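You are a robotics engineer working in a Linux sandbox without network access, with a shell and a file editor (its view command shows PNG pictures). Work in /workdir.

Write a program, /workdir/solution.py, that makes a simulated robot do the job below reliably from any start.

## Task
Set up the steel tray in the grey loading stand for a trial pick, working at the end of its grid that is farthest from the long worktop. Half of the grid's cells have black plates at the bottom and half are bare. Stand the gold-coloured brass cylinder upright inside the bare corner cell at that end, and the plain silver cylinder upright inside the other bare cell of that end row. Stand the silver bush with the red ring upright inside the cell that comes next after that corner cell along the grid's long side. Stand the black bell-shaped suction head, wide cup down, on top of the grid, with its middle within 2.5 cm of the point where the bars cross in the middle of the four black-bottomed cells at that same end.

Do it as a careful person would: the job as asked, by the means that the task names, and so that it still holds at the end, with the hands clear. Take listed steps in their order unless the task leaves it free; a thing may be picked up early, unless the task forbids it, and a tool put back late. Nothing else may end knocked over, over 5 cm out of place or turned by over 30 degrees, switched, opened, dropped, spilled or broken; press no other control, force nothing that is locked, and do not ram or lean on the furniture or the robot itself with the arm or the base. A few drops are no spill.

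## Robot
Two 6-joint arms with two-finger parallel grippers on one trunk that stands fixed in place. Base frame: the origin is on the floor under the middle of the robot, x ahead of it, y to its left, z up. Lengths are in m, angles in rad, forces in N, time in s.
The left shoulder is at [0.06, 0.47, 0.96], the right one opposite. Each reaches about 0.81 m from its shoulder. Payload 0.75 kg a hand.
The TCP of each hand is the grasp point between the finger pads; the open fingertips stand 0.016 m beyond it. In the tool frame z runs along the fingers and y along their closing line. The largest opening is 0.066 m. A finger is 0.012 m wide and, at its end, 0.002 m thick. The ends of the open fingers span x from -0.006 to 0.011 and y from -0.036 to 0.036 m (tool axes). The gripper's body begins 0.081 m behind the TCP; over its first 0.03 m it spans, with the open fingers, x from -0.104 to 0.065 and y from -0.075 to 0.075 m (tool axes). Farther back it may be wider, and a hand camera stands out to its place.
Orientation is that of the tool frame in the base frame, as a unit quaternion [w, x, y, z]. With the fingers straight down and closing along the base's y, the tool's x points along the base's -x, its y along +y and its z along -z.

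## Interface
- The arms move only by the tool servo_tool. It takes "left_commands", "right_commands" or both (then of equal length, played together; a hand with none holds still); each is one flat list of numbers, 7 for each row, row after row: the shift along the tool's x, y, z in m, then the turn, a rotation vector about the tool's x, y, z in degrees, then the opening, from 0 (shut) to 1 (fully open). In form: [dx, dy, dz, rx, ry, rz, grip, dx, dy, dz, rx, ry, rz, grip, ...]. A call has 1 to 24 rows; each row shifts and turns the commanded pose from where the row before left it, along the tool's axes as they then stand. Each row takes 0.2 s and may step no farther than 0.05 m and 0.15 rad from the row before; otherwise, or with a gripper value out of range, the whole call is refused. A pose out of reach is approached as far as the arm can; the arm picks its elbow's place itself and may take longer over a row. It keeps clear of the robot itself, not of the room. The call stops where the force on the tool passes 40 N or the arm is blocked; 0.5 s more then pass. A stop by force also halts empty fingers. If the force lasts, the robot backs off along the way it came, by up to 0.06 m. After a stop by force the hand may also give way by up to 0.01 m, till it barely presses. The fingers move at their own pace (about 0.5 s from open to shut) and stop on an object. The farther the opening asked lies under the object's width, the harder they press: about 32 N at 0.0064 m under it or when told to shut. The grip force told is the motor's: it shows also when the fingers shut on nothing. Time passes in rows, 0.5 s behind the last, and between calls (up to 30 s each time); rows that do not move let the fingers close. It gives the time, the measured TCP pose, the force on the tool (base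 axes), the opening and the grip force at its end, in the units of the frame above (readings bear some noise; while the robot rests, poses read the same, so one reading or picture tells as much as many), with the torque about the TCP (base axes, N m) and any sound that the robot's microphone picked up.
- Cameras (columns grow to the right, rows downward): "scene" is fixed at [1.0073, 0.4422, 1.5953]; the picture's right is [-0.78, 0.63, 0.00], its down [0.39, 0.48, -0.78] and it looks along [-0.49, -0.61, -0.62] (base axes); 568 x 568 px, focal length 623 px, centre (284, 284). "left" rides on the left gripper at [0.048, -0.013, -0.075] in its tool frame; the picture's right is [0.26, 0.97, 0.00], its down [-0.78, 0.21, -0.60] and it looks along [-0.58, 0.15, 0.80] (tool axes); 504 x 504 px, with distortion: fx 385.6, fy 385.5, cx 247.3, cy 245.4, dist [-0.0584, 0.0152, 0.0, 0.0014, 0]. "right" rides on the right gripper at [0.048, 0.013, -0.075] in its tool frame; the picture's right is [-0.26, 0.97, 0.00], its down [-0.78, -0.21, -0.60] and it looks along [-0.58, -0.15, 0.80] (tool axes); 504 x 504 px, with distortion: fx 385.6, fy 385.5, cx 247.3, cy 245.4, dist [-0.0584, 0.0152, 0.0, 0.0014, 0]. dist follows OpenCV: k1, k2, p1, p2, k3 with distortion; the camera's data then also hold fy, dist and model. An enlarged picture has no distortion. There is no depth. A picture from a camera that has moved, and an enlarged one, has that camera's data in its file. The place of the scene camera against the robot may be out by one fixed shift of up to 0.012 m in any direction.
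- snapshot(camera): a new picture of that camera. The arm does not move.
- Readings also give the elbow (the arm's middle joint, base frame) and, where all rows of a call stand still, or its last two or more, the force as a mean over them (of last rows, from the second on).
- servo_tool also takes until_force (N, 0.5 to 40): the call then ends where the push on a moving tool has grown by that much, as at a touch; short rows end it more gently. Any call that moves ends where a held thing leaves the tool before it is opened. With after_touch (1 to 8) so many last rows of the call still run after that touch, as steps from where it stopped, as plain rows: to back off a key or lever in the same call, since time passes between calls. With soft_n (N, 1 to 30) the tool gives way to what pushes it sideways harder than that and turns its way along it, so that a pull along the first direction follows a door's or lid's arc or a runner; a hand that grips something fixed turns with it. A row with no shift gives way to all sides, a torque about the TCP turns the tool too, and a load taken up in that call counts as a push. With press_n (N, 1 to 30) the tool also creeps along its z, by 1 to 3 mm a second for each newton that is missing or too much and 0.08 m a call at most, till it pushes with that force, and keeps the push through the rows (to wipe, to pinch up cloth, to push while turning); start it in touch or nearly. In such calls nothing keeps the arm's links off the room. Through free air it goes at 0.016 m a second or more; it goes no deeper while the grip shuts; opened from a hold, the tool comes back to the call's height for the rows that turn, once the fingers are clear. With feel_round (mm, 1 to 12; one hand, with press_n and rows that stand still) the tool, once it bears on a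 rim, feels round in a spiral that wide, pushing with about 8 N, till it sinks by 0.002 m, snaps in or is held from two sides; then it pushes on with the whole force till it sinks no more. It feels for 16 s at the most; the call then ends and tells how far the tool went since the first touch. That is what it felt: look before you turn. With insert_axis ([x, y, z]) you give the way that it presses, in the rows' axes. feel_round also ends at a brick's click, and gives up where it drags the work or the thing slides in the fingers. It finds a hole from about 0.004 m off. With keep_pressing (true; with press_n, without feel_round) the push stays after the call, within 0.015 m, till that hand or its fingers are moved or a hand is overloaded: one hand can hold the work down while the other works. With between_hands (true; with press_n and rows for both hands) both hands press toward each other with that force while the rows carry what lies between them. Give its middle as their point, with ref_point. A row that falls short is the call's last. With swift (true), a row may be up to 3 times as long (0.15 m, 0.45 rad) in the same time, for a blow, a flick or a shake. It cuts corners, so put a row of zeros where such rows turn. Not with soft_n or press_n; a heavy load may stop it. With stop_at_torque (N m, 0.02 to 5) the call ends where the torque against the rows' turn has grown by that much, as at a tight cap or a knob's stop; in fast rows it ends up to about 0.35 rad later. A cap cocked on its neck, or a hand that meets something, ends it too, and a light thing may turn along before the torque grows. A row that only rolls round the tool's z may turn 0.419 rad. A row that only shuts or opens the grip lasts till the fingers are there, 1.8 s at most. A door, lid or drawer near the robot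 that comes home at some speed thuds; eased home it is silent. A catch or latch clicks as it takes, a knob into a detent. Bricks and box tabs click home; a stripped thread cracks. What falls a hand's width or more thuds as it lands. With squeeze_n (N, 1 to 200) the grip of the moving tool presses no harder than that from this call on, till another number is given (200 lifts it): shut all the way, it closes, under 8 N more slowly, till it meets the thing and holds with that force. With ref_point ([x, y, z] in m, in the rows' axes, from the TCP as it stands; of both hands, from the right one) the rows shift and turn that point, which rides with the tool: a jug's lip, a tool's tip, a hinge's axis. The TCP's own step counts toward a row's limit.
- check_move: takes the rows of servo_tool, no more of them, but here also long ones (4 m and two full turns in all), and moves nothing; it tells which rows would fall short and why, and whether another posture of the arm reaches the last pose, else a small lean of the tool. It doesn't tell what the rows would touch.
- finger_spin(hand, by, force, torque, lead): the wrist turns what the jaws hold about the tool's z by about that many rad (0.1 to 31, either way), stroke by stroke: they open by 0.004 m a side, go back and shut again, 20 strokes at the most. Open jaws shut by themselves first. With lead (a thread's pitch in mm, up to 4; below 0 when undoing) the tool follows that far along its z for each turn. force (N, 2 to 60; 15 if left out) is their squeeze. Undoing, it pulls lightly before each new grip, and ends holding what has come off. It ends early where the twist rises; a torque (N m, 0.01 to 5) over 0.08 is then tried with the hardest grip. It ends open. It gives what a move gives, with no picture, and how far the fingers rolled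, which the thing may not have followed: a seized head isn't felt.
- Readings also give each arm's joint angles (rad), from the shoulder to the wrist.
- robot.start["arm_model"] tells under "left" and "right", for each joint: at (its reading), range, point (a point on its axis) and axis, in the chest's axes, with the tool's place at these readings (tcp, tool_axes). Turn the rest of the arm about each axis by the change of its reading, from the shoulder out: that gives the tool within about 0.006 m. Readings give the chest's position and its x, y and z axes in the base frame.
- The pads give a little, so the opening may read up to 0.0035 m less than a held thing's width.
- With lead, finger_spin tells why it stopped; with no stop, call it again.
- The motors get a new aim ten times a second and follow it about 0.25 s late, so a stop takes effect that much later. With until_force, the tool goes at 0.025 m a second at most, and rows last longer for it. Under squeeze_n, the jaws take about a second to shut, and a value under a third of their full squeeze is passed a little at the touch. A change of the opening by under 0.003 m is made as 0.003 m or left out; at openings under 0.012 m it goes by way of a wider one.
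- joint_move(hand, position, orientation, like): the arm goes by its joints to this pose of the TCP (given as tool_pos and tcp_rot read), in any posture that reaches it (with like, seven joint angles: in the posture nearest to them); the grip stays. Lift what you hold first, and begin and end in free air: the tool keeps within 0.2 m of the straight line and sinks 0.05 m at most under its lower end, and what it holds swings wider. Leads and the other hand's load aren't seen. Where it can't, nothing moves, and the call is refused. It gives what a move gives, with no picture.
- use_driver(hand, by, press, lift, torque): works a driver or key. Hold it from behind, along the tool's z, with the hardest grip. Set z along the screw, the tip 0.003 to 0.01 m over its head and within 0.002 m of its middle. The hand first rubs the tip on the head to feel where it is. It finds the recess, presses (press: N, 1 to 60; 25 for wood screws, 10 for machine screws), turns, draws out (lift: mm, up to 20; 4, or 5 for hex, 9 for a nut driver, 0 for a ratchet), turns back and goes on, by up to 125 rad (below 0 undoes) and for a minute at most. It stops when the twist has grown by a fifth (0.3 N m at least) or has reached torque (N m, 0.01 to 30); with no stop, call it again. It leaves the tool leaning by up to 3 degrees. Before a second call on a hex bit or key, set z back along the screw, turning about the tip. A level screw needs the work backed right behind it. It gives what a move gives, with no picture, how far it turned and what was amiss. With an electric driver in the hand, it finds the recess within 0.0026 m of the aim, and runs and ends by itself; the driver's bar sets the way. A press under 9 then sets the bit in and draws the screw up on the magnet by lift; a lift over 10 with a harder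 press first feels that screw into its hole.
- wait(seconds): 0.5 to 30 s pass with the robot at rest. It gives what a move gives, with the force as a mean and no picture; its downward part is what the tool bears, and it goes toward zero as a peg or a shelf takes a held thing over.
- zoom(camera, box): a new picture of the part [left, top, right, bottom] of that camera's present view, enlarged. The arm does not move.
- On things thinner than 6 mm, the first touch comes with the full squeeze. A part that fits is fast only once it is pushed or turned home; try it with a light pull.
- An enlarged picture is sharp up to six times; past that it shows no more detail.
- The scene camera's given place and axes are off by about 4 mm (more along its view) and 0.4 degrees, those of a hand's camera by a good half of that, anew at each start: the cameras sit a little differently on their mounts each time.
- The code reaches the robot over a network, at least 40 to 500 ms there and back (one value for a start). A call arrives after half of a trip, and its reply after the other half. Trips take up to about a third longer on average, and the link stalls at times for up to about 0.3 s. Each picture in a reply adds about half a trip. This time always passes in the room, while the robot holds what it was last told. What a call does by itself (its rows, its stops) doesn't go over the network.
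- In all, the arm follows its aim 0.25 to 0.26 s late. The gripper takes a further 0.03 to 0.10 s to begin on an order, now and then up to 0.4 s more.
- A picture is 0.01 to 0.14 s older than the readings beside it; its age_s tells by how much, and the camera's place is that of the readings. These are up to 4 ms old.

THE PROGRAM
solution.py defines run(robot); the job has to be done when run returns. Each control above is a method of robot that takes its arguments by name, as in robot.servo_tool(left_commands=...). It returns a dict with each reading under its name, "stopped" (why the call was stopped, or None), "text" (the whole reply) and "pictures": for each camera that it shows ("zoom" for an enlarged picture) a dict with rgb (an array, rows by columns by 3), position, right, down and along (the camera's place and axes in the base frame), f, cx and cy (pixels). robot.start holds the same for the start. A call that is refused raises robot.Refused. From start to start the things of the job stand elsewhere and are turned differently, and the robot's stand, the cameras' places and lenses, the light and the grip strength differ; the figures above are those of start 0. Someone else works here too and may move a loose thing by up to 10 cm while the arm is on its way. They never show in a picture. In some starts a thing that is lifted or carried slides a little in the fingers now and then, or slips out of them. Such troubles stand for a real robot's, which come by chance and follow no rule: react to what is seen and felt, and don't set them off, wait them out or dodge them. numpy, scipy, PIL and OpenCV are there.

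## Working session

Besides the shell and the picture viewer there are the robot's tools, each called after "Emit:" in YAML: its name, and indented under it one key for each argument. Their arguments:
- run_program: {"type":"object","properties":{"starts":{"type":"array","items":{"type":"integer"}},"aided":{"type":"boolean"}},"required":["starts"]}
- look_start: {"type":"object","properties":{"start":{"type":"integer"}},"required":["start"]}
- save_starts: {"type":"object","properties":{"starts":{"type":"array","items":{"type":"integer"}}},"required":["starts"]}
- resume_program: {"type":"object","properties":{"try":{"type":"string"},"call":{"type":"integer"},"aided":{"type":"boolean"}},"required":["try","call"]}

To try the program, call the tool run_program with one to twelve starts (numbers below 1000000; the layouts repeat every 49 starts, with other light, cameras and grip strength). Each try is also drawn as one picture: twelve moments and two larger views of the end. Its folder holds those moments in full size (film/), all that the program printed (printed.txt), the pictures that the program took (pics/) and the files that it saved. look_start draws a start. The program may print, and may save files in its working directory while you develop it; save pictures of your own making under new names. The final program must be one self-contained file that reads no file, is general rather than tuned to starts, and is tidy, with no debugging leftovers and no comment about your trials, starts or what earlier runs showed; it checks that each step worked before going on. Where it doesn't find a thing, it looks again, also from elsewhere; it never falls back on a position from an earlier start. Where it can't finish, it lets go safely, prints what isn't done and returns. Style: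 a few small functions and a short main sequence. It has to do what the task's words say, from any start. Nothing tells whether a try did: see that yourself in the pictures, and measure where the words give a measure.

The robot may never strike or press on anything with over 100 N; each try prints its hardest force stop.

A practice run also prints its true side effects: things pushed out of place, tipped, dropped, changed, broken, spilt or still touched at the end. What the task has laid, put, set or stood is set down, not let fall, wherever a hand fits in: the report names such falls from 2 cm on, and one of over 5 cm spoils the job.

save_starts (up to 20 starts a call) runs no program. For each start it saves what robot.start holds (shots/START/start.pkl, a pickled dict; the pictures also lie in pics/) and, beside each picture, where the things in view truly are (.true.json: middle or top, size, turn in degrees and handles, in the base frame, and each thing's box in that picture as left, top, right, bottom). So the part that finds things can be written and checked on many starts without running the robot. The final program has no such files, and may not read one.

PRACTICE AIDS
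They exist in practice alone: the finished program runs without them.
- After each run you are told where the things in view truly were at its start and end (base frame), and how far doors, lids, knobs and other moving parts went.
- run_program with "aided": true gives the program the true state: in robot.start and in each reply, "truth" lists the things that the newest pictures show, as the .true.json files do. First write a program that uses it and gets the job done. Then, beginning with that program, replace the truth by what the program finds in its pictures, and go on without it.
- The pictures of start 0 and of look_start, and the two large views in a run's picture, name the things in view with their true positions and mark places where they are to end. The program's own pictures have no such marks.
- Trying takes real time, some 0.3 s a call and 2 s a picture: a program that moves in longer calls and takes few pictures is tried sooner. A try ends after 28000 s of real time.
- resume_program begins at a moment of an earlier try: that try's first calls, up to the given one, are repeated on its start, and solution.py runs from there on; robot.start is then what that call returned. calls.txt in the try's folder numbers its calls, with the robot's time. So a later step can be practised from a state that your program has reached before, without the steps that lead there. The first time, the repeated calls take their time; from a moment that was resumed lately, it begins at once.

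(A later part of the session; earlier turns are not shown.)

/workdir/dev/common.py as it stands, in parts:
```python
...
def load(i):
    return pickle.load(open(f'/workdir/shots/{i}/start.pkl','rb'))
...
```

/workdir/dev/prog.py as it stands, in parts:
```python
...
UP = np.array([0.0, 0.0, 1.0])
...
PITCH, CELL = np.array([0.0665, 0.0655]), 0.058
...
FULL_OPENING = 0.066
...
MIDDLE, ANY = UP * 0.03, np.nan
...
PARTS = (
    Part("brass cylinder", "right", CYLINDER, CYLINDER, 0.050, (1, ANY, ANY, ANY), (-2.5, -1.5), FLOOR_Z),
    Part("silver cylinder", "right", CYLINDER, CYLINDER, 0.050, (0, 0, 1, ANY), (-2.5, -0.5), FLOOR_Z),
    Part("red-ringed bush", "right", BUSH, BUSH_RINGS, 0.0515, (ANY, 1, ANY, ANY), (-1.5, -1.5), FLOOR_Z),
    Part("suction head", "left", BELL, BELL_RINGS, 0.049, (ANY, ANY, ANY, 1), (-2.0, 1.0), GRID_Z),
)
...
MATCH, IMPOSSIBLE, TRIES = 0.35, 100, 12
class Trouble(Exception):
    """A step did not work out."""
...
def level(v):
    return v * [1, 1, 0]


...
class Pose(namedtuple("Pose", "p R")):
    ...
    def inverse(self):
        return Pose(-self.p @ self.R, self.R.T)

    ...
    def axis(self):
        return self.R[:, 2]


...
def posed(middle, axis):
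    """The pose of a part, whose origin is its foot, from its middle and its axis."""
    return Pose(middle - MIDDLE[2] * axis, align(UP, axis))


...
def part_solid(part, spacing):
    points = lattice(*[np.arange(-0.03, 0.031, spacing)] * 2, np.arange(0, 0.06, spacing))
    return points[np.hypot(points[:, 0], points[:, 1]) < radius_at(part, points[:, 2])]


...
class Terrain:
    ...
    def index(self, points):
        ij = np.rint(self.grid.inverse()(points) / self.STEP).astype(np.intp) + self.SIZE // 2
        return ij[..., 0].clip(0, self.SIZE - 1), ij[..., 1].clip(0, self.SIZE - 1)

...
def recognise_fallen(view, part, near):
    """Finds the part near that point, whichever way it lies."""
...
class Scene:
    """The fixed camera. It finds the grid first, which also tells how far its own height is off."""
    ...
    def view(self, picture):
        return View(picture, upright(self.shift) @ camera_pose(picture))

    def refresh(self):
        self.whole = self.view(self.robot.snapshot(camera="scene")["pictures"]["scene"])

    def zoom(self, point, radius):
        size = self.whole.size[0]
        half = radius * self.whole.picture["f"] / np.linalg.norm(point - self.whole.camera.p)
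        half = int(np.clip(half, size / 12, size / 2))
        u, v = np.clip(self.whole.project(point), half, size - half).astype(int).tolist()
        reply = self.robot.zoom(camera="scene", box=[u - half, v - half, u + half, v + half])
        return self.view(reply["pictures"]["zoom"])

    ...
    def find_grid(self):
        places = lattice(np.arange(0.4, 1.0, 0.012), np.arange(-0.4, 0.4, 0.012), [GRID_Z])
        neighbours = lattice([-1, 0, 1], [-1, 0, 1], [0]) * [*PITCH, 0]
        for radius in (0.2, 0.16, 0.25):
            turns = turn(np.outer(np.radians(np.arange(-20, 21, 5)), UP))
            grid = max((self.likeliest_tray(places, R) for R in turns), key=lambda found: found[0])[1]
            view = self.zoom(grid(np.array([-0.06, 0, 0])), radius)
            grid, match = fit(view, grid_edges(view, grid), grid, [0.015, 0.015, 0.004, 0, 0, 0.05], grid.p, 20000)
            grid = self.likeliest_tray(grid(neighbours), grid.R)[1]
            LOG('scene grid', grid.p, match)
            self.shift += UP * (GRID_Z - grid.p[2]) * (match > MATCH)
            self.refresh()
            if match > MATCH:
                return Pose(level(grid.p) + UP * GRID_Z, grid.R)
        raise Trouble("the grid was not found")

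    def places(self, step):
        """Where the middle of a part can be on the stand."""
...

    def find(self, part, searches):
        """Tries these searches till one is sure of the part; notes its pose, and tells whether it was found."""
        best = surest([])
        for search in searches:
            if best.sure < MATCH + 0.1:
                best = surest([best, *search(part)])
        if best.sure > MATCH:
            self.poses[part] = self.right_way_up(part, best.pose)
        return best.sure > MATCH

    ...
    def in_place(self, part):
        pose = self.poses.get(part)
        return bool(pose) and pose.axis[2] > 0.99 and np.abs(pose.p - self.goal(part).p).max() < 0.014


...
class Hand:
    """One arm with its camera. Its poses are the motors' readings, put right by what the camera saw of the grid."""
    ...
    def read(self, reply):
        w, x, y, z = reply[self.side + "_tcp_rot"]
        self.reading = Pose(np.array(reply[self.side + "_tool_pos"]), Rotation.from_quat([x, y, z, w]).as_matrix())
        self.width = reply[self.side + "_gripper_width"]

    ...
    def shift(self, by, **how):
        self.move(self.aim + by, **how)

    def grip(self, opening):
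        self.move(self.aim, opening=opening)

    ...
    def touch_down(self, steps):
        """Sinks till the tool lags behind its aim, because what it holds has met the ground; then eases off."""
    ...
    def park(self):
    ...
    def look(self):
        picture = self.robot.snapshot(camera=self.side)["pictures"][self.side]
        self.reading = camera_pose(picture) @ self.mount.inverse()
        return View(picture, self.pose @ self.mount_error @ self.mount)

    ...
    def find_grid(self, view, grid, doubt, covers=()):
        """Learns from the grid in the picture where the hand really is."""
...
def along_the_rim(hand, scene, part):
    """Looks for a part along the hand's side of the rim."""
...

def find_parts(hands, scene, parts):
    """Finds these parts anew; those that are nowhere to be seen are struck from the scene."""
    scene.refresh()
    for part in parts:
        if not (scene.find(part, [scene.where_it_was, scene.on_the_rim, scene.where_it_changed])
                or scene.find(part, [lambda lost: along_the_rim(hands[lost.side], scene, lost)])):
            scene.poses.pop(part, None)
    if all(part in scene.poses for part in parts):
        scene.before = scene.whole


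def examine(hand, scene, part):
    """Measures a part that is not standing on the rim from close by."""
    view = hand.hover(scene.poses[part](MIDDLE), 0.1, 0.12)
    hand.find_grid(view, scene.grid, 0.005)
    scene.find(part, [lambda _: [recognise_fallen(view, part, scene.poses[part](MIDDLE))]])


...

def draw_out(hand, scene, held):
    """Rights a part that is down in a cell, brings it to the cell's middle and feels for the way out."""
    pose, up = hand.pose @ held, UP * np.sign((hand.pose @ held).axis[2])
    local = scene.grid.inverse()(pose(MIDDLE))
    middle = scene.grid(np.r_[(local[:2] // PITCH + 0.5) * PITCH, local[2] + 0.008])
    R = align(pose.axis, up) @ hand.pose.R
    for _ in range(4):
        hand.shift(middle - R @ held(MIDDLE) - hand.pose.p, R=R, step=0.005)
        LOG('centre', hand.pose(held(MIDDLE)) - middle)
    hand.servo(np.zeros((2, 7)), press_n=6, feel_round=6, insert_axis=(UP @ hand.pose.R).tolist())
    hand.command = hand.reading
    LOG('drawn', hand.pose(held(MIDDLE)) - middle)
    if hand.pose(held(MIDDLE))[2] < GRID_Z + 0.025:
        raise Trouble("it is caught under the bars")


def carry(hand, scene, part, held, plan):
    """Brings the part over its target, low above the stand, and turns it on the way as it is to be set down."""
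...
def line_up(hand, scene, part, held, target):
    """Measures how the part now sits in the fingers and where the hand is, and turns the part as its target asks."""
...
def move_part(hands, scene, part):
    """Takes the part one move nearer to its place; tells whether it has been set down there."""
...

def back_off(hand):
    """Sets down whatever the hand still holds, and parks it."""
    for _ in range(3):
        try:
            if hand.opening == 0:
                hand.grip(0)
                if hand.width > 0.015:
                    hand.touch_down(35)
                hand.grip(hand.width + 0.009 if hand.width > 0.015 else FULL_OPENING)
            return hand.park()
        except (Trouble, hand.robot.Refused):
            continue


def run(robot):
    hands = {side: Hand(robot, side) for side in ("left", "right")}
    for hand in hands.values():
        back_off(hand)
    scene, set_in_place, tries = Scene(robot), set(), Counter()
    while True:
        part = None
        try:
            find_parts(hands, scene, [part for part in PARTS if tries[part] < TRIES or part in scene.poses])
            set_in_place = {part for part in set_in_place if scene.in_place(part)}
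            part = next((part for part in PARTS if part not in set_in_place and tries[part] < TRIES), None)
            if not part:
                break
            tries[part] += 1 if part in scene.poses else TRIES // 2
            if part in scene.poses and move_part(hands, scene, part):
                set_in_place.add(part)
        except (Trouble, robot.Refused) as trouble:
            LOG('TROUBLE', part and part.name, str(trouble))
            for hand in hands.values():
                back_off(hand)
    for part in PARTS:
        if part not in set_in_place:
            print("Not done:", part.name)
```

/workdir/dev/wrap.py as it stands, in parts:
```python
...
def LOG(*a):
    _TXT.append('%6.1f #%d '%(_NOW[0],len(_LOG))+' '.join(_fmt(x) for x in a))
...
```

```bash
cd /workdir && cat dev/wrap.py dev/inject.py dev/resume.py dev/build.sh dev/buildr.sh dev/lg.sh dev/summ.py; ls runs/019_start25 runs/019_start25/pics | head -80; cat runs/019_start25/printed.txt | cut -c1-250 | head -120
```

```text
# ---- development wrapper (not part of the final program)
import pickle as _pk, time as _time, traceback as _tb
_LOG=[]; _TXT=[]; _T={}; _NOW=[0.0]
def _fmt(a):
    if isinstance(a,np.ndarray): return str((a*1000).round(1) if np.abs(a).max()<0.09 else a.round(3))
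    if isinstance(a,(float,np.floating)): return '%.4g'%a
    return str(a)
def LOG(*a):
    _TXT.append('%6.1f #%d '%(_NOW[0],len(_LOG))+' '.join(_fmt(x) for x in a))
class _Proxy:
    def __init__(s,r):
        s._r=r; s.Refused=r.Refused; s.start=s._note('start',{},r.start)
    def _note(s,n,k,rep):
        _NOW[0]=rep.get('time',_NOW[0])
        for t in rep.get('truth',[]) or []:
            o=_T.get(t['name'])
            if o and 'centre' in t and t['name'] in ('steel cell grid','brass blank','aluminium blank','red-ringed short bush','suction head') and np.abs(np.subtract(o['centre'],t['centre'])).max()>0.0015: LOG('   truth',t['name'][:9],t['centre'],t.get('tilt'))
            _T[t['name']]=t
        if rep.get('stopped'): LOG('STOP',rep['stopped'])
        _LOG.append((n,k,{a:({c:{x:y for x,y in p.items() if x!='rgb'} for c,p in b.items()} if a=='pictures' else b) for a,b in rep.items() if a!='text'},dict(_T)))
        return {a:b for a,b in rep.items() if a!='truth'}
    def __getattr__(s,n):
        f=getattr(s._r,n)
        return lambda **k: s._note(n,k,f(**k))
_run=run
def run(robot):
    try: _run(_Proxy(robot))
    except Exception: _TXT.append(_tb.format_exc()); raise
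    finally:
        _pk.dump(_LOG,open('log.pkl','wb')); open('log.txt','w').write('\n'.join(_TXT)+'\n')

# ---- development only: drop each part once on its way
_DROPPED=set(); _ARM={}; _RNG=[]
_carry=carry
def carry(hand, scene, part, held, plan):
    if not _RNG: _RNG.append(np.random.default_rng(int(abs(hand.robot.start['left_tool_pos'][0])*1e5)+SEED))
    if part.name not in _DROPPED and part.name[1] in WHICH:
        _DROPPED.add(part.name); _ARM.update(n=int(_RNG[0].choice(LEGS)),t=Terrain(scene.grid,{}))
    try: _carry(hand, scene, part, held, plan)
    finally: _ARM.clear()
_servo=Hand.servo
def servo(self, rows, **how):
    if _ARM and _ARM['t'].height(self.aim[None])[0]<RIM_Z-0.005:
        _ARM['n']-=1
        if _ARM['n']<0:
            k=int(_RNG[0].integers(0,len(rows)))
            rows=[r[:6]+[min(1,(self.width+0.004)/0.066) if i>=k else 0] for i,r in enumerate(rows)]
            _ARM.clear(); _servo(self,rows); self.opening=FULL_OPENING
            raise Trouble('injected drop')
    return _servo(self,rows,**how)
Hand.servo=servo

# ---- development only: go on from an earlier try
import pickle as _p, json as _j, glob as _g
_OLD=_p.load(open('/workdir/runs/%s/log.pkl'%TRY,'rb'))
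_hinit=Hand.__init__
def _h(self,robot,side):
    now=robot.start; robot.start=_OLD[0][2]; _hinit(self,robot,side); robot.start=now
    self.read(robot.wait(seconds=0.5)); self.command=self.reading
Hand.__init__=_h
_sinit=Scene.__init__
def _s(self,robot):
    _sinit(self,robot)
    f=sorted(_g.glob('/workdir/runs/%s/pics/*scene.png'%TRY))[2]
    self.before=self.view(dict(self.whole.picture,rgb=cv2.imread(f)[...,::-1]))
Scene.__init__=_s
_fp=find_parts
PARTS=tuple(PARTS[k] for k in ONLY)
cd /workdir
if [ -n "$1" ]; then (cat dev/prog.py; echo "WHICH='$1'; SEED=${2:-0}; LEGS=${3:-[0,0,0,1,1,2]}"; cat dev/inject.py dev/wrap.py) > solution.py
else cat dev/prog.py dev/wrap.py > solution.py; fi
cd /workdir; (cat dev/prog.py; echo "TRY='$1'; ONLY=$2"; cat dev/resume.py dev/wrap.py) > solution.py
grep -v "touch\|down\|carry\|recognise\|change" /workdir/runs/$1/log.txt | cut -c1-170 | awk '/truth/{l=$0; next} {if(l!=""){print l; l=""}; print} END{print l}'
import sys,glob,pickle,re,numpy as np
G={'brass blank':(-.166,-.096,.825),'aluminium blank':(-.166,-.031,.825),'red-ringed short bush':(-.099,-.096,.824),'suction head':(-.133,.069,.870)}
for d in sorted(sum((glob.glob('/workdir/runs/%s_*'%a) for a in sys.argv[1:]),[]),key=lambda s:(s.split('/')[-1][:3],int(s.split('start')[-1]))):
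    try: L=pickle.load(open(d+'/log.pkl','rb'))
    except Exception as e: print(d,e); continue
    T=L[-1][3]; out=d.split('/')[-1]
    if 'steel cell grid' in T:
        g=np.array(T['steel cell grid']['centre'])*[1,1,0]
        for n,o in G.items():
            if n in T: out+=' %s t%s'%(((np.array(T[n]['centre'])-g-o)*1000).round().astype(int),T[n].get('tilt'))
    print(out)
    for l in open(d+'/log.txt'):
        if re.search('TROUBLE|STOP|Traceback|Error',l): print('    ',l.strip()[:130])
runs/019_start25:
calls.txt
film
film.png
log.pkl
log.txt
pics
printed.txt
solution.py

runs/019_start25/pics:
336_zoom.json
336_zoom.png
341_scene.json
341_scene.png
342_zoom.json
342_zoom.png
343_scene.json
343_scene.png
344_scene.json
344_scene.png
345_zoom.json
345_zoom.png
346_zoom.json
346_zoom.png
347_zoom.json
347_zoom.png
348_zoom.json
348_zoom.png
349_zoom.json
349_zoom.png
350_zoom.json
350_zoom.png
351_zoom.json
351_zoom.png
353_zoom.json
353_zoom.png
354_zoom.json
354_zoom.png
356_zoom.json
356_zoom.png
357_zoom.json
357_zoom.png
358_zoom.json
358_zoom.png
362_left.json
362_left.png
365_left.json
365_left.png
369_left.json
369_left.png
371_left.json
371_left.png
375_left.json
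375_left.png
376_scene.json
376_scene.png
400_scene.json
400_scene.png
401_zoom.json
401_zoom.png
402_zoom.json
402_zoom.png
403_zoom.json
403_zoom.png
404_zoom.json
404_zoom.png
405_zoom.json
405_zoom.png
406_zoom.json
406_zoom.png
407_zoom.json
407_zoom.png
408_zoom.json
408_zoom.png
410_zoom.json
410_zoom.png
411_zoom.json
411_zoom.png
412_zoom.json
Not done: suction head
```

```bash
cd /workdir && python -c "
import pickle,numpy as np
L=pickle.load(open('runs/019_start25/log.pkl','rb'))
for i in range(34,58):
    n,k,r,T=L[i]
    print(i,n,{a:b for a,b in k.items() if 'commands' not in a},r['time'],r['left_tool_pos'],r['left_contact_force'],r['left_gripper_width'],T['suction head']['centre'],T['suction head'].get('tilt'),T['steel cell grid']['centre'],T['steel cell grid'].get('tilt'))
print(T['steel cell grid']); print(T['suction head'])
"; sed -n 370,400p runs/019_start25/calls.txt | cut -c1-200
```

```text
34 servo_tool {} 550.4 [0.5389, 0.1087, 0.8693] [-10.2, 6.7, 2.3] 0.0549 [0.532, 0.099, 0.835] 180 [0.698, -0.001, 0.817] 0
370 696.5 s snapshot
371 712.4 s servo_tool
372 713.2 s servo_tool
373 713.3 s snapshot
374 713.6 s zoom
375 716.0 s zoom
376 717.3 s zoom
377 718.6 s zoom
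378 719.9 s zoom
379 723.8 s servo_tool
380 724.6 s servo_tool
381 724.7 s snapshot
382 728.9 s servo_tool
383 729.7 s servo_tool
384 729.8 s snapshot
385 734.0 s servo_tool
386 734.8 s servo_tool
387 734.9 s snapshot
388 738.8 s servo_tool
389 739.6 s servo_tool
390 739.7 s snapshot
391 742.9 s servo_tool
392 743.0 s snapshot
393 744.6 s zoom
394 745.9 s zoom
395 747.1 s zoom
396 748.3 s zoom
397 752.0 s servo_tool
398 753.0 s servo_tool
399 753.1 s snapshot
400 757.2 s servo_toolTraceback (most recent call last):
  File "<string>", line 6, in <module>
    print(i,n,{a:b for a,b in k.items() if 'commands' not in a},r['time'],r['left_tool_pos'],r['left_contact_force'],r['left_gripper_width'],T['suction head']['centre'],T['suction head'].get('tilt'),T['steel cell grid']['centre'],T['steel cell grid'].get('tilt'))
                                                                ~^^^^^^^^
KeyError: 'time'
```

View /workdir/runs/019_start25/pics/375_left.png

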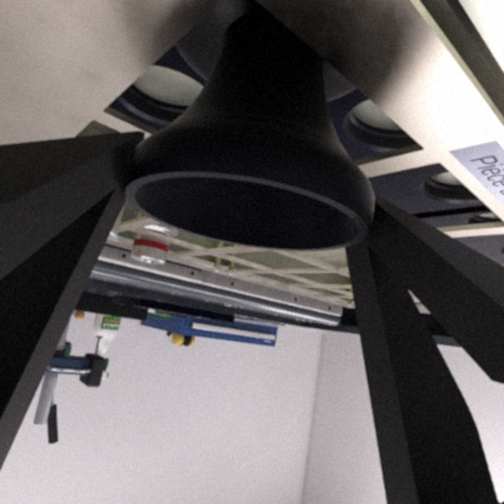

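```bash
cd /workdir && python -c "
import pickle,numpy as np
L=pickle.load(open('runs/019_start25/log.pkl','rb'))
for i in range(34,58):
    n,k,r,T=L[i]
    if 'time' in r: print(i,n[:5],{a:b for a,b in k.items() if 'commands' not in a},r['time'],r['left_tool_pos'],r['left_contact_force'],r['left_gripper_width'],T['suction head']['centre'],T['suction head'].get('tilt'),T['steel cell grid']['centre'],T['steel cell grid'].get('tilt'))
print(T['steel cell grid']); print(T['suction head'])
"
```

```text
34 servo {} 550.4 [0.5389, 0.1087, 0.8693] [-10.2, 6.7, 2.3] 0.0549 [0.532, 0.099, 0.835] 180 [0.698, -0.001, 0.817] 0
37 servo {} 553.0 [0.5364, 0.109, 0.8697] [-0.9, 3.2, -1.6] 0.0549 [0.529, 0.1, 0.836] 179 [0.698, -0.001, 0.817] 0
38 servo {} 554.0 [0.5317, 0.1051, 0.8697] [8.9, -2.5, -5.8] 0.0549 [0.524, 0.097, 0.836] 178 [0.698, -0.001, 0.817] 0
39 servo {} 555.0 [0.5274, 0.1049, 0.87] [4.4, -2.2, -9.4] 0.0549 [0.519, 0.097, 0.836] 177 [0.698, -0.001, 0.817] 0
40 servo {} 556.0 [0.5269, 0.1036, 0.8735] [-1.0, 0.3, -9.6] 0.0549 [0.519, 0.096, 0.839] 177 [0.698, -0.001, 0.817] 0
41 servo {'press_n': 6, 'feel_round': 6, 'insert_axis': [-0.6310791405861748, 0.00453435496952531, -0.7757052004092945]} 566.2 [0.5286, 0.1075, 0.9215] [-6.0, 1.7, -4.3] 0.0549 [0.522, 0.1, 0.887] 177 [0.698, 0.001, 0.835] 5
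42 servo {} 567.0 [0.5285, 0.1075, 0.9212] [-2.2, 1.4, -3.6] 0.0549 [0.522, 0.1, 0.887] 177 [0.698, 0.001, 0.835] 5
43 servo {} 567.8 [0.5285, 0.1074, 0.9207] [4.1, -1.8, 1.1] 0.0549 [0.522, 0.1, 0.886] 177 [0.698, 0.001, 0.835] 5
44 servo {} 568.6 [0.5283, 0.1073, 0.9163] [1.1, -0.8, 2.2] 0.0549 [0.521, 0.1, 0.882] 177 [0.698, 0.001, 0.832] 4
45 servo {} 569.4 [0.5279, 0.1074, 0.912] [1.3, -0.2, 1.9] 0.0549 [0.521, 0.1, 0.877] 177 [0.698, 0.001, 0.83] 3
46 servo {} 570.2 [0.5278, 0.1074, 0.909] [1.7, -0.7, 1.6] 0.0549 [0.521, 0.1, 0.874] 177 [0.698, 0.0, 0.829] 3
47 servo {} 571.0 [0.5279, 0.1073, 0.9045] [2.5, -0.4, 2.3] 0.0549 [0.521, 0.1, 0.87] 177 [0.698, 0.0, 0.826] 2
48 servo {} 571.8 [0.5281, 0.1069, 0.9002] [1.0, 0.4, 2.4] 0.0549 [0.521, 0.1, 0.866] 177 [0.698, 0.0, 0.824] 2
49 servo {} 572.6 [0.5281, 0.1069, 0.8964] [2.5, -0.9, 1.4] 0.0549 [0.521, 0.1, 0.862] 177 [0.698, 0.0, 0.822] 1
50 servo {} 573.4 [0.5281, 0.1069, 0.8926] [1.7, -0.8, 2.0] 0.0549 [0.521, 0.1, 0.858] 177 [0.699, 0.0, 0.82] 1
51 servo {} 574.2 [0.5281, 0.1067, 0.8879] [0.7, 0.8, 1.4] 0.0549 [0.521, 0.099, 0.853] 177 [0.699, 0.0, 0.818] 0
52 servo {} 575.0 [0.5292, 0.1064, 0.8874] [1.9, -0.7, 4.1] 0.0549 [0.522, 0.098, 0.853] 177 [0.699, 0.0, 0.817] 0
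53 servo {} 575.8 [0.5294, 0.1065, 0.8872] [1.8, -1.3, 0.2] 0.0549 [0.522, 0.099, 0.853] 177 [0.699, 0.0, 0.817] 0
54 servo {} 576.8 [0.5291, 0.106, 0.8871] [8.5, -4.8, 1.9] 0.0638 [0.521, 0.098, 0.835] 179 [0.699, 0.0, 0.817] 0
55 servo {} 579.4 [0.5308, 0.1054, 0.9801] [0.4, -1.6, -9.1] 0.0638 [0.521, 0.098, 0.835] 179 [0.699, 0.0, 0.817] 0
56 servo {} 580.1 [0.5313, 0.1057, 0.9882] [1.7, -1.1, -9.9] 0.0638 [0.521, 0.098, 0.835] 179 [0.699, 0.0, 0.817] 0
57 servo {} 582.9 [0.2733, 0.4393, 1.076] [10.4, -0.9, 5.3] 0.0638 [0.521, 0.098, 0.835] 179 [0.699, 0.0, 0.817] 0
{'name': 'steel cell grid', 'centre': [0.699, 0.0, 0.817], 'size': [0.29, 0.448, 0.045], 'yaw': 90.0, 'tilt': 0, 'foot_top_z': [0.795, 0.84]}
{'name': 'suction head', 'centre': [0.521, 0.098, 0.835], 'size': [0.057, 0.057, 0.06], 'yaw': 79.0, 'tilt': 179, 'foot_top_z': [0.805, 0.866]}
```

```bash
cd /workdir && cp dev/prog.py dev/prog_v3.py && python - <<'E'
import re
s=open('dev/prog.py').read()
a=s.index('def draw_out('); b=s.index('def carry(')
s=s[:a]+'''def draw_out(hand, scene, part, held):
    """Rights a part that is down in a cell, and works it up through the cell's middle. The grid must stay down."""
    hand.find_grid(hand.look(), scene.grid, 0.01, [(hand.pose @ held)(part_solid(part, 0.005))])
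    pose, top = hand.pose @ held, hand.reading.p[2] + 0.028
    local = scene.grid.inverse()(pose(MIDDLE))
    middle = scene.grid(np.r_[(local[:2] // PITCH + 0.5) * PITCH, local[2]])
    for attempt in range(6):
        held = line_up(hand, scene, part, held, posed(middle, UP * np.sign(pose.axis[2])))
        LOG('drawn', hand.pose(held(MIDDLE)) - middle)
        if hand.pose(held(MIDDLE))[2] > middle[2] + 0.0235:
            return
        for angle in np.arange(12) * 2.0:
            wiggle = 0.001 * attempt * np.array([np.cos(angle), np.sin(angle), 0])
            rise = min(top - hand.reading.p[2], 0.005)
            hand.shift(level(middle + wiggle - hand.pose(held(MIDDLE))) + UP * rise, step=0.005)
            LOG('centre', hand.pose(held(MIDDLE)) - middle)
    raise Trouble("it is caught under the bars")


'''+s[b:]
s=s.replace('draw_out(hand, scene, held)','draw_out(hand, scene, part, held)')
open('dev/prog.py','w').write(s)
E
sh dev/buildr.sh 018_start25 "[3]"
```

```text
(no output)
```

Emit:
resume_program:
  try: "runs/018_start25"
  call: 295
  aided: true

```text
start 25: the program ran to its end; ended at 781 s after 138 calls; force stops 0; side effects: blank tipped; picture: runs/020_start25/film.png
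truly, at the start (base frame, m): red-ringed short bush middle [0.413, -0.274, 0.889], turned -139.0 degrees; second outer open grid cell top [0.599, -0.098, 0.795], turned 90.0 degrees; aluminium blank middle [0.643, -0.239, 0.89], turned 74.0 degrees; brass blank middle [0.338, -0.174, 0.89], turned 108.0 degrees; first outer open grid cell top [0.532, -0.098, 0.795], turned 90.0 degrees; suction head middle [0.533, 0.268, 0.89], turned -141.0 degrees; steel cell grid middle [0.698, -0.002, 0.817], turned 90.0 degrees; vent button middle [0.533, 0.268, 0.922], slid to -0.0 (shut 0.0, open 0.003); black nest plate middle [0.599, 0.063, 0.8], turned 90.0 degrees
truly, at the end (base frame, m): red-ringed short bush middle [0.6, -0.096, 0.824], turned -134.0 degrees; second outer open grid cell top [0.599, -0.098, 0.795], turned 90.0 degrees; aluminium blank middle [0.532, -0.031, 0.825], turned -35.0 degrees; brass blank middle [0.531, -0.096, 0.825], turned 99.0 degrees; first outer open grid cell top [0.532, -0.098, 0.795], turned 90.0 degrees; suction head middle [0.57, 0.064, 0.87], turned 178.0 degrees; steel cell grid middle [0.698, -0.001, 0.817], turned 90.0 degrees
truly, parts that move: vent button slides from 0 (shut) to 3 (open) mm: -0 at the start, -0 to -0 on the way, -0 at the end; sliding carrier plate slides from 0 (shut) to 240 (open) mm: 0 at the start, 0 to 0.1 on the way, 0.1 at the end
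```

```bash
cd /workdir && sh dev/lg.sh 020_start25 | head -120; python dev/summ.py 020
```

```text
 408.2 #7 scene grid [ 0.696 -0.009  0.842] 0.6068
 515.9 #24 fingers [-0.2 -0.4  0.3] 0.5339
 515.9 #24 grid [ -1.7 -16.   -4. ] [-3.3 -0.9  4.7] 0.5702 674
 520.3 #27 grid [ 1.5 -2.5 -2.2] [-0.2  0.3  0.8] 0.5148 656
 520.3 #27 plan 3.771 0.008 222 pick [ 0.41 -0.63 -0.66] [-0.35  0.56 -0.75] to [0.47  0.286 0.888] [-0.5  -0.87  0.  ] [-0.37 -0.64 -0.67]
 537.4 #30 sight suction head [10.  10.3  5. ] [4.9 1.5 0.2] 0.514
 539.8 #32 sight suction head [-2.  -3.4 -2.5] [-0.4 -0.1 -0. ] 0.5246
 542.9 #34 miss [-0.8  1.1 -0.2]
 544.5 #34    truth suction h [0.532, 0.1, 0.835] 180
 544.5 #36 sight suction head [-1.1  0.2 -1.3] [0.3 0.4 0. ] 0.5306
 544.5 #36 held [ 2.5 -0.6 -0.6] 0.0549
 544.5 #38 grid [-7.5 -2.9  0.2] [ 1.3  1.5 -0.2] 0.4435 342
 544.5 #39 inhand [-0.2  0.7  1.1] [0.1 0.3 0. ] 0.5206
 544.5 #39 grid [-0.6 -0.6  0. ] [-0.3  0.2  0.1] 0.4389 367
 544.5 #39 lean [-0.4  0.9 -0. ]
 544.5 #39 drawn [ 0.4 -0.2 -0.7]
 550.6 #40 centre [ 0.3  0.3 -0.7]
 551.6 #41 centre [-0.1  0.8 -0.8]
 552.6 #42 centre [-1.1  1.2 -0.8]
 553.5 #43 centre [-1.8  0.9  0.4]
 554.5 #43    truth suction h [0.532, 0.099, 0.84] 179
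 554.5 #44 centre [-0.2 -0.1  4.2]
 555.5 #45 centre [-1.3  0.3  4.2]
 556.5 #45    truth suction h [0.533, 0.099, 0.845] 178
 556.5 #46 centre [ 0.5 -0.7  8.8]
 557.5 #47 centre [-0.5 -0.6  9.4]
 558.5 #47    truth suction h [0.532, 0.099, 0.85] 178
 558.5 #48 centre [-0.3 -0.5 13.6]
 559.5 #48    truth suction h [0.532, 0.099, 0.854] 178
 559.5 #49 centre [-0.5 -0.7 17.7]
 560.5 #50 centre [-0.6 -0.3 19.3]
 561.5 #51 centre [-1.3  1.4 19.3]
 561.5 #52 inhand [-0.1 -0.4 -0.3] [ 1.7  0.9 -0. ] 0.476
 561.5 #52 grid [1.5 1.9 0.5] [0.9 0.1 0.4] 0.4461 342
 561.5 #52 lean [-0.7 -1.7  0. ]
 561.5 #52 drawn [-0.6  2.9 20.8]
 564.0 #52    truth steel cel [0.698, 0.0, 0.82] 1
 564.0 #53 centre [ 1.4  2.  26.1]
 564.8 #54 centre [ 1.3  1.4 27.3]
 565.6 #54    truth steel cel [0.698, 0.0, 0.817] 0
 565.6 #55 centre [ 2.4 -2.  37.5]
 566.6 #56 centre [ 2.2 -2.6 36.2]
 567.6 #56    truth suction h [0.532, 0.096, 0.869] 179
 567.6 #57 centre [-0.3 -1.4 34.2]
 568.6 #58 centre [-0.3 -0.7 34.1]
 569.6 #59 centre [ 0.2 -0.9 34.1]
 570.6 #60 centre [ 0.9 -1.2 33.7]
 571.6 #61 centre [ 1.2 -1.  33.5]
 572.6 #62 centre [ 1.5 -0.7 33.3]
 573.6 #63 centre [ 1.9 -0.7 33.2]
 574.6 #64 centre [ 2.1 -0.3 32.9]
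 574.6 #65 inhand [-1.   0.4  1.3] [1.  0.2 0. ] 0.5123
 574.6 #65 grid [-2.8  0.2 -0.8] [ 0.9 -0.9  0.5] 0.5987 222
 574.6 #65 lean [ 5.5  2.7 -0. ]
 576.8 #65    truth suction h [0.532, 0.099, 0.866] 168
 576.8 #66 drawn [-4.8  4.9 28.6]
 588.1 #71    truth suction h [0.461, 0.28, 0.964] 114
 588.1 #73 inhand [-8.7 -0.3  5.3] [-13.    7.6  -0.2] 0.3659
 588.1 #73 grid [-1.1 -8.3  6. ] [0.9 2.7 1. ] 0.5814 28
 588.1 #73 lean [-11.8   6.8  -0.2]
 602.3 #85    truth suction h [0.457, 0.292, 0.888] 89
 723.6 #106 grid [ 0.4  2.3 -2.2] [-0.6 -0.2  0.4] 0.4624 212
 723.6 #106 plan 3.084 0.049 42 pick [ 0.43  0.54 -0.72] [0.34 0.64 0.69] to [0.563 0.056 0.84 ] [ 0. -0.  1.] [ 0.51 -0.43 -0.74]
 742.6 #109 sight suction head [ 2.4 12.5 -1.7] [ 2.9 -1.6  3.4] 0.5588
 745.1 #111 sight suction head [ 1.3 -1.2  1.4] [-0.1  0.1  0.4] 0.5683
 749.0 #114 miss [ 0.3 -1.4  2.5]
 750.5 #114    truth suction h [0.455, 0.293, 0.888] 89
 750.5 #116 sight suction head [-0.9  0.4  1. ] [ 0.1 -0.1 -2.8] 0.4513
 750.5 #116 held [ 1.8 -0.6 -3.3] 0.0545
 765.2 #123    truth suction h [0.569, 0.071, 0.891] 2
 765.2 #125 inhand [-0.6  0.4 -0.3] [ 0.8 -0.   0. ] 0.4767
 765.2 #125 grid [1.5 3.4 1.6] [-1.3 -2.7 -1.4] 0.6006 237
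 765.2 #125 lean [1.4 2.1 0. ]
 770.3 #128    truth suction h [0.569, 0.065, 0.871] 2
020_start25 [-1  1  0] t0 [0 1 0] t180 [1 1 0] t0 [ 5 -4  0] t0
```

View /workdir/runs/020_start25/film.png

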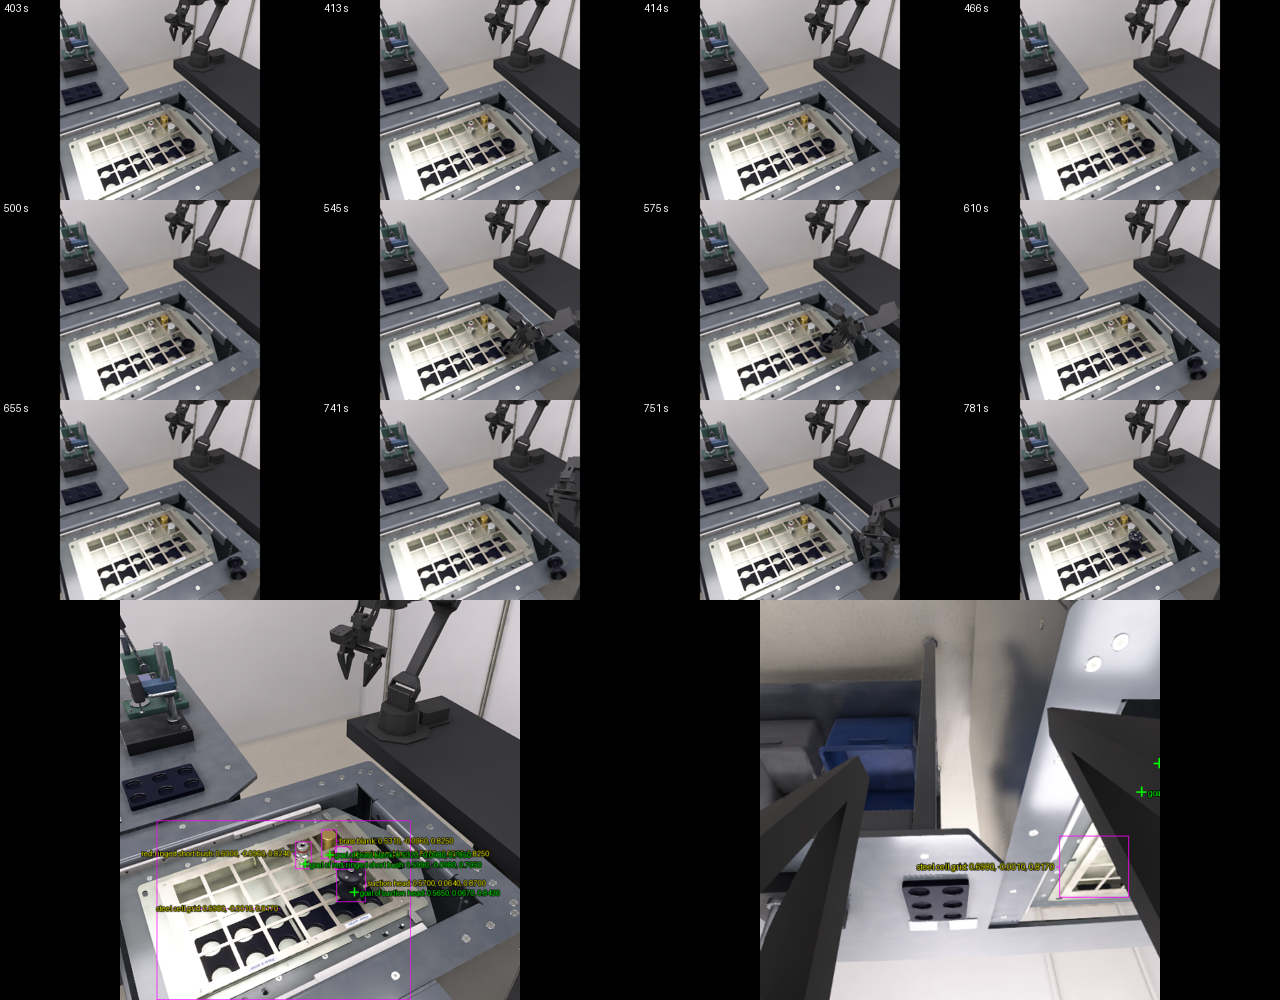

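```bash
cd /workdir && python - <<'E'
s=open('dev/prog.py').read()
def rep(a,b,n=1):
    global s
    assert s.count(a)==n,(a,s.count(a))
    s=s.replace(a,b)
rep('''    def find(self, part, searches):
        """Tries''','''    def toppled_there(self, part):
        for near in [self.poses[part](MIDDLE)] if part in self.poses else []:
            yield recognise_fallen(self.zoom(near, 0.07), part, near)

    def find(self, part, searches):
        """Tries''')
a=s.index('def find_parts('); b=s.index('def examine(')
s=s[:a]+'''def find_parts(hands, scene, parts):
    """Looks for these parts anew, and gives those that were seen."""
    scene.refresh()
    searches = scene.where_it_was, scene.on_the_rim, scene.where_it_changed, scene.toppled_there
    by_hand = [lambda part: along_the_rim(hands[part.side], scene, part)]
    seen = [part for part in parts if scene.find(part, searches) or scene.find(part, by_hand)]
    if seen == parts:
        scene.before = scene.whole
    return seen


'''+s[b:]
rep('''        if match > MATCH:
            self.offset, self.twist = true.p - self.reading.p, self.reading.R.T @ true.R
            view.camera = self.pose @ self.mount_error @ self.mount
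        return match > MATCH
''','''        if match < MATCH or len(edges[0]) < 120:
            return False
        self.offset, self.twist = true.p - self.reading.p, self.reading.R.T @ true.R
        view.camera = self.pose @ self.mount_error @ self.mount
        return True
''')
a=s.index('def back_off(')
s=s[:a]+'''def back_off(hand):
    """Sets down whatever the hand still holds, and parks it."""
    for _ in range(3):
        try:
            if hand.opening == 0:
                hand.grip(0)
                if hand.width > 0.015:
                    hand.touch_down(35)
                hand.grip(hand.width + 0.009 if hand.width > 0.015 else FULL_OPENING)
            return hand.park()
        except (Trouble, hand.robot.Refused):
            continue


def work(hands, scene):
    """Checks all parts and moves the first that is not in its place, over and over. Gives those that are done."""
    done, tries, wanted = set(), Counter(), list(PARTS)
    for _ in range(len(PARTS) * TRIES):
        try:
            seen = find_parts(hands, scene, wanted)
            done = {part for part in done.intersection(seen) if scene.in_place(part)}
            part = next((part for part in wanted if part not in done), None)
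            if not part:
                break
            tries[part] += 1 if part in seen else TRIES // 3
            if tries[part] >= TRIES:
                wanted.remove(part)
            elif part in seen and move_part(hands, scene, part):
                done.add(part)
        except (Trouble, scene.robot.Refused) as trouble:
            LOG('TROUBLE', str(trouble))
            for hand in hands.values():
                back_off(hand)
    return done


def run(robot):
    hands = {side: Hand(robot, side) for side in ("left", "right")}
    for hand in hands.values():
        back_off(hand)
    try:
        done = work(hands, Scene(robot))
    except Trouble as trouble:
        print("Stopped:", trouble)
        done = set()
    for part in PARTS:
        if part not in done:
            print("Not done: the", part.name, "is not in its place")
'''
open('dev/prog.py','w').write(s)
E
sh dev/build.sh; python -c "import ast;ast.parse(open('/workdir/solution.py').read())"
```

```text
(no output)
```

Emit:
run_program:
  starts: [19,27,31,32,34,36,37,38]
  aided: true

```text
start 19: the program ran to its end; ended at 537 s after 239 calls; force stops 1, the hardest at 40 N; side effects: none; picture: runs/021_start19/film.png
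truly, at the start (base frame, m): red-ringed short bush middle [0.506, -0.284, 0.889], turned 79.0 degrees; second outer open grid cell top [0.599, -0.098, 0.795], turned 90.0 degrees; aluminium blank middle [0.708, -0.277, 0.89], turned -11.0 degrees; first inner open grid cell top [0.532, -0.033, 0.795], turned 90.0 degrees; brass blank middle [0.431, -0.252, 0.89], turned 67.0 degrees; first outer open grid cell top [0.532, -0.098, 0.795], turned 90.0 degrees; suction head middle [0.489, 0.281, 0.89], turned 139.0 degrees; steel cell grid middle [0.698, -0.002, 0.817], turned 90.0 degrees; vent button middle [0.489, 0.281, 0.922], slid to -0.0 (shut 0.0, open 0.003); black nest plate middle [0.599, 0.063, 0.8], turned 90.0 degrees
truly, at the end (base frame, m): red-ringed short bush middle [0.599, -0.102, 0.824], turned 91.0 degrees; second outer open grid cell top [0.599, -0.098, 0.795], turned 90.0 degrees; aluminium blank middle [0.534, -0.036, 0.825], turned 7.0 degrees; first inner open grid cell top [0.532, -0.033, 0.795], turned 90.0 degrees; brass blank middle [0.534, -0.102, 0.825], turned 75.0 degrees; first outer open grid cell top [0.532, -0.098, 0.795], turned 90.0 degrees; suction head middle [0.565, 0.064, 0.87], turned 128.0 degrees; steel cell grid middle [0.698, -0.003, 0.817], turned 90.0 degrees
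truly, parts that move: vent button slides from 0 (shut) to 3 (open) mm: -0 at the start, -0 to -0 on the way, -0 at the end; sliding carrier plate slides from 0 (shut) to 240 (open) mm: 0 at the start, 0 to 0.1 on the way, 0.1 at the end

start 27: the program ran to its end; ended at 300 s after 185 calls; force stops 0; side effects: none; picture: runs/021_start27/film.png
truly, at the start (base frame, m): red-ringed short bush middle [0.479, -0.251, 0.889], turned -160.0 degrees; second outer open grid cell top [0.599, -0.098, 0.795], turned 90.0 degrees; aluminium blank middle [0.539, -0.265, 0.89], turned 158.0 degrees; brass blank middle [0.378, -0.251, 0.89], turned 99.0 degrees; first outer open grid cell top [0.532, -0.098, 0.795], turned 90.0 degrees; suction head middle [0.47, 0.288, 0.89], turned -179.0 degrees; steel cell grid middle [0.698, -0.002, 0.817], turned 90.0 degrees; vent button middle [0.47, 0.288, 0.922], slid to -0.0 (shut 0.0, open 0.003); black nest plate middle [0.599, 0.063, 0.8], turned 90.0 degrees
truly, at the end (base frame, m): red-ringed short bush middle [0.601, -0.096, 0.824], turned -160.0 degrees; second outer open grid cell top [0.599, -0.098, 0.795], turned 90.0 degrees; aluminium blank middle [0.534, -0.03, 0.825], turned 177.0 degrees; brass blank middle [0.534, -0.096, 0.825], turned 101.0 degrees; first outer open grid cell top [0.532, -0.098, 0.795], turned 90.0 degrees; suction head middle [0.57, 0.06, 0.87], turned 173.0 degrees; steel cell grid middle [0.698, -0.001, 0.817], turned 90.0 degrees
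truly, parts that move: vent button slides from 0 (shut) to 3 (open) mm: -0 at the start, -0 to -0 on the way, -0 at the end; sliding carrier plate slides from 0 (shut) to 240 (open) mm: 0 at the start, 0 to 0 on the way, 0 at the end

start 31: the program ran to its end; ended at 261 s after 168 calls; force stops 0; side effects: none; picture: runs/021_start31/film.png
truly, at the start (base frame, m): red-ringed short bush middle [0.507, -0.297, 0.889], turned -152.0 degrees; second outer open grid cell top [0.599, -0.148, 0.795], turned 90.0 degrees; aluminium blank middle [0.684, -0.316, 0.89], turned 55.0 degrees; first inner open grid cell top [0.532, -0.083, 0.795], turned 90.0 degrees; brass blank middle [0.358, -0.302, 0.89], turned -128.0 degrees; first outer open grid cell top [0.532, -0.148, 0.795], turned 90.0 degrees; suction head middle [0.521, 0.21, 0.89], turned -11.0 degrees; steel cell grid middle [0.698, -0.052, 0.817], turned 90.0 degrees; vent button middle [0.521, 0.21, 0.922], slid to -0.0 (shut 0.0, open 0.003); black nest plate middle [0.599, 0.013, 0.8], turned 90.0 degrees
truly, at the end (base frame, m): red-ringed short bush middle [0.604, -0.149, 0.824], turned -142.0 degrees; second outer open grid cell top [0.599, -0.148, 0.795], turned 90.0 degrees; aluminium blank middle [0.536, -0.084, 0.825], turned 84.0 degrees; first inner open grid cell top [0.532, -0.083, 0.795], turned 90.0 degrees; brass blank middle [0.534, -0.15, 0.825], turned -126.0 degrees; first outer open grid cell top [0.532, -0.148, 0.795], turned 90.0 degrees; suction head middle [0.568, 0.013, 0.87], turned -21.0 degrees; steel cell grid middle [0.697, -0.052, 0.817], turned 90.0 degrees
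truly, parts that move: vent button slides from 0 (shut) to 3 (open) mm: -0 at the start, -0 to -0 on the way, -0 at the end; sliding carrier plate slides from 0 (shut) to 240 (open) mm: 0 at the start, 0 to 0 on the way, 0 at the end

start 32: the program ran to its end; ended at 228 s after 173 calls; force stops 0; side effects: none; picture: runs/021_start32/film.png
truly, at the start (base frame, m): red-ringed short bush middle [0.545, -0.247, 0.889], turned 107.0 degrees; second outer open grid cell top [0.599, -0.098, 0.795], turned 90.0 degrees; aluminium blank middle [0.642, -0.268, 0.89], turned -9.0 degrees; first inner open grid cell top [0.532, -0.033, 0.795], turned 90.0 degrees; brass blank middle [0.319, -0.231, 0.89], turned 55.0 degrees; first outer open grid cell top [0.532, -0.098, 0.795], turned 90.0 degrees; suction head middle [0.478, 0.284, 0.89], turned -21.0 degrees; steel cell grid middle [0.698, -0.001, 0.817], turned 90.0 degrees; vent button middle [0.478, 0.284, 0.922], slid to -0.0 (shut 0.0, open 0.003); black nest plate middle [0.599, 0.064, 0.8], turned 90.0 degrees
truly, at the end (base frame, m): red-ringed short bush middle [0.599, -0.097, 0.824], turned 117.0 degrees; second outer open grid cell top [0.599, -0.098, 0.795], turned 90.0 degrees; aluminium blank middle [0.534, -0.031, 0.825], turned 11.0 degrees; brass blank middle [0.535, -0.094, 0.825], turned 51.0 degrees; first outer open grid cell top [0.532, -0.098, 0.795], turned 90.0 degrees; suction head middle [0.57, 0.062, 0.87], turned -31.0 degrees; steel cell grid middle [0.697, -0.001, 0.817], turned 90.0 degrees
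truly, parts that move: vent button slides from 0 (shut) to 3 (open) mm: -0 at the start, -0 to -0 on the way, -0 at the end; sliding carrier plate slides from 0 (shut) to 240 (open) mm: 0 at the start, 0 to 0 on the way, 0 at the end

start 34: the program ran to its end; ended at 368 s after 195 calls; force stops 0; side effects: none; picture: runs/021_start34/film.png
truly, at the start (base frame, m): red-ringed short bush middle [0.458, -0.239, 0.889], turned 7.0 degrees; aluminium blank middle [0.702, -0.299, 0.89], turned 166.0 degrees; first inner open grid cell top [0.532, -0.033, 0.795], turned 90.0 degrees; brass blank middle [0.335, -0.24, 0.89], turned -160.0 degrees; first outer open grid cell top [0.532, -0.098, 0.795], turned 90.0 degrees; suction head middle [0.482, 0.27, 0.89], turned 95.0 degrees; steel cell grid middle [0.698, -0.002, 0.817], turned 90.0 degrees; vent button middle [0.482, 0.27, 0.922], slid to -0.0 (shut 0.0, open 0.003); black nest plate middle [0.599, 0.063, 0.8], turned 90.0 degrees
truly, at the end (base frame, m): red-ringed short bush middle [0.601, -0.095, 0.824], turned 7.0 degrees; second outer open grid cell top [0.599, -0.098, 0.795], turned 90.0 degrees; aluminium blank middle [0.535, -0.03, 0.825], turned -165.0 degrees; first inner open grid cell top [0.532, -0.033, 0.795], turned 90.0 degrees; brass blank middle [0.533, -0.095, 0.825], turned -159.0 degrees; first outer open grid cell top [0.532, -0.098, 0.795], turned 90.0 degrees; suction head middle [0.57, 0.06, 0.87], turned 75.0 degrees; steel cell grid middle [0.698, -0.002, 0.817], turned 90.0 degrees
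truly, parts that move: vent button slides from 0 (shut) to 3 (open) mm: -0 at the start, -0 to -0 on the way, -0 at the end; sliding carrier plate slides from 0 (shut) to 240 (open) mm: 0 at the start, 0 to 0 on the way, 0 at the end; gauge carriage slides from 0 (shut) to 85 (open) mm: 0 at the start, 0 to 0 on the way, 0 at the end

start 36: the program ran to its end; ended at 245 s after 171 calls; force stops 0; side effects: none; picture: runs/021_start36/film.png
truly, at the start (base frame, m): red-ringed short bush middle [0.537, -0.281, 0.889], turned -150.0 degrees; second outer open grid cell top [0.649, -0.098, 0.795], turned 90.0 degrees; aluminium blank middle [0.654, -0.258, 0.89], turned -95.0 degrees; brass blank middle [0.351, -0.282, 0.89], turned -173.0 degrees; suction head middle [0.472, 0.256, 0.89], turned -70.0 degrees; steel cell grid middle [0.748, -0.001, 0.817], turned 90.0 degrees; vent button middle [0.472, 0.256, 0.922], slid to -0.0 (shut 0.0, open 0.003)
truly, at the end (base frame, m): red-ringed short bush middle [0.651, -0.094, 0.824], turned -141.0 degrees; aluminium blank middle [0.584, -0.03, 0.825], turned -76.0 degrees; brass blank middle [0.584, -0.095, 0.825], turned -175.0 degrees; suction head middle [0.619, 0.063, 0.87], turned -69.0 degrees; steel cell grid middle [0.747, -0.001, 0.817], turned 90.0 degrees
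truly, parts that move: vent button slides from 0 (shut) to 3 (open) mm: -0 at the start, -0 to -0 on the way, -0 at the end; sliding carrier plate slides from 0 (shut) to 240 (open) mm: 0 at the start, 0 to 0 on the way, 0 at the end

start 37: the program ran to its end; ended at 317 s after 185 calls; force stops 0; side effects: none; picture: runs/021_start37/film.png
truly, at the start (base frame, m): red-ringed short bush middle [0.347, -0.309, 0.889], turned 86.0 degrees; second outer open grid cell top [0.599, -0.148, 0.795], turned 90.0 degrees; aluminium blank middle [0.569, -0.339, 0.89], turned 125.0 degrees; first inner open grid cell top [0.532, -0.083, 0.795], turned 90.0 degrees; brass blank middle [0.328, -0.232, 0.89], turned -144.0 degrees; first outer open grid cell top [0.532, -0.148, 0.795], turned 90.0 degrees; suction head middle [0.553, 0.207, 0.89], turned -68.0 degrees; steel cell grid middle [0.698, -0.052, 0.817], turned 90.0 degrees; vent button middle [0.553, 0.207, 0.922], slid to -0.0 (shut 0.0, open 0.003); black nest plate middle [0.599, 0.013, 0.8], turned 90.0 degrees
truly, at the end (base frame, m): red-ringed short bush middle [0.602, -0.149, 0.824], turned 86.0 degrees; second outer open grid cell top [0.599, -0.148, 0.795], turned 90.0 degrees; aluminium blank middle [0.534, -0.082, 0.825], turned 156.0 degrees; brass blank middle [0.535, -0.147, 0.825], turned -164.0 degrees; first outer open grid cell top [0.532, -0.148, 0.795], turned 90.0 degrees; suction head middle [0.568, 0.014, 0.87], turned -79.0 degrees; steel cell grid middle [0.698, -0.051, 0.817], turned 90.0 degrees
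truly, parts that move: vent button slides from 0 (shut) to 3 (open) mm: -0 at the start, -0 to -0 on the way, -0 at the end; sliding carrier plate slides from 0 (shut) to 240 (open) mm: 0 at the start, 0 to 0 on the way, 0 at the end

start 38: the program ran to its end; ended at 319 s after 191 calls; force stops 0; side effects: none; picture: runs/021_start38/film.png
truly, at the start (base frame, m): red-ringed short bush middle [0.608, -0.242, 0.889], turned -169.0 degrees; second outer open grid cell top [0.599, -0.098, 0.795], turned 90.0 degrees; aluminium blank middle [0.67, -0.3, 0.89], turned -66.0 degrees; brass blank middle [0.325, -0.171, 0.89], turned -75.0 degrees; first outer open grid cell top [0.532, -0.098, 0.795], turned 90.0 degrees; suction head middle [0.495, 0.263, 0.89], turned 28.0 degrees; steel cell grid middle [0.698, -0.002, 0.817], turned 90.0 degrees; vent button middle [0.495, 0.263, 0.922], slid to -0.0 (shut 0.0, open 0.003); black nest plate middle [0.599, 0.063, 0.8], turned 90.0 degrees
truly, at the end (base frame, m): red-ringed short bush middle [0.601, -0.096, 0.824], turned -159.0 degrees; second outer open grid cell top [0.599, -0.098, 0.795], turned 90.0 degrees; aluminium blank middle [0.534, -0.03, 0.825], turned -36.0 degrees; brass blank middle [0.534, -0.096, 0.825], turned -83.0 degrees; suction head middle [0.567, 0.064, 0.87], turned 18.0 degrees; steel cell grid middle [0.697, -0.001, 0.817], turned 90.0 degrees
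truly, parts that move: vent button slides from 0 (shut) to 3 (open) mm: -0 at the start, -0 to -0 on the way, -0 at the end; sliding carrier plate slides from 0 (shut) to 240 (open) mm: 0 at the start, 0 to 0 on the way, 0 at the end; gauge carriage slides from 0 (shut) to 85 (open) mm: 0 at the start, 0 to 0 on the way, 0 at the end
```

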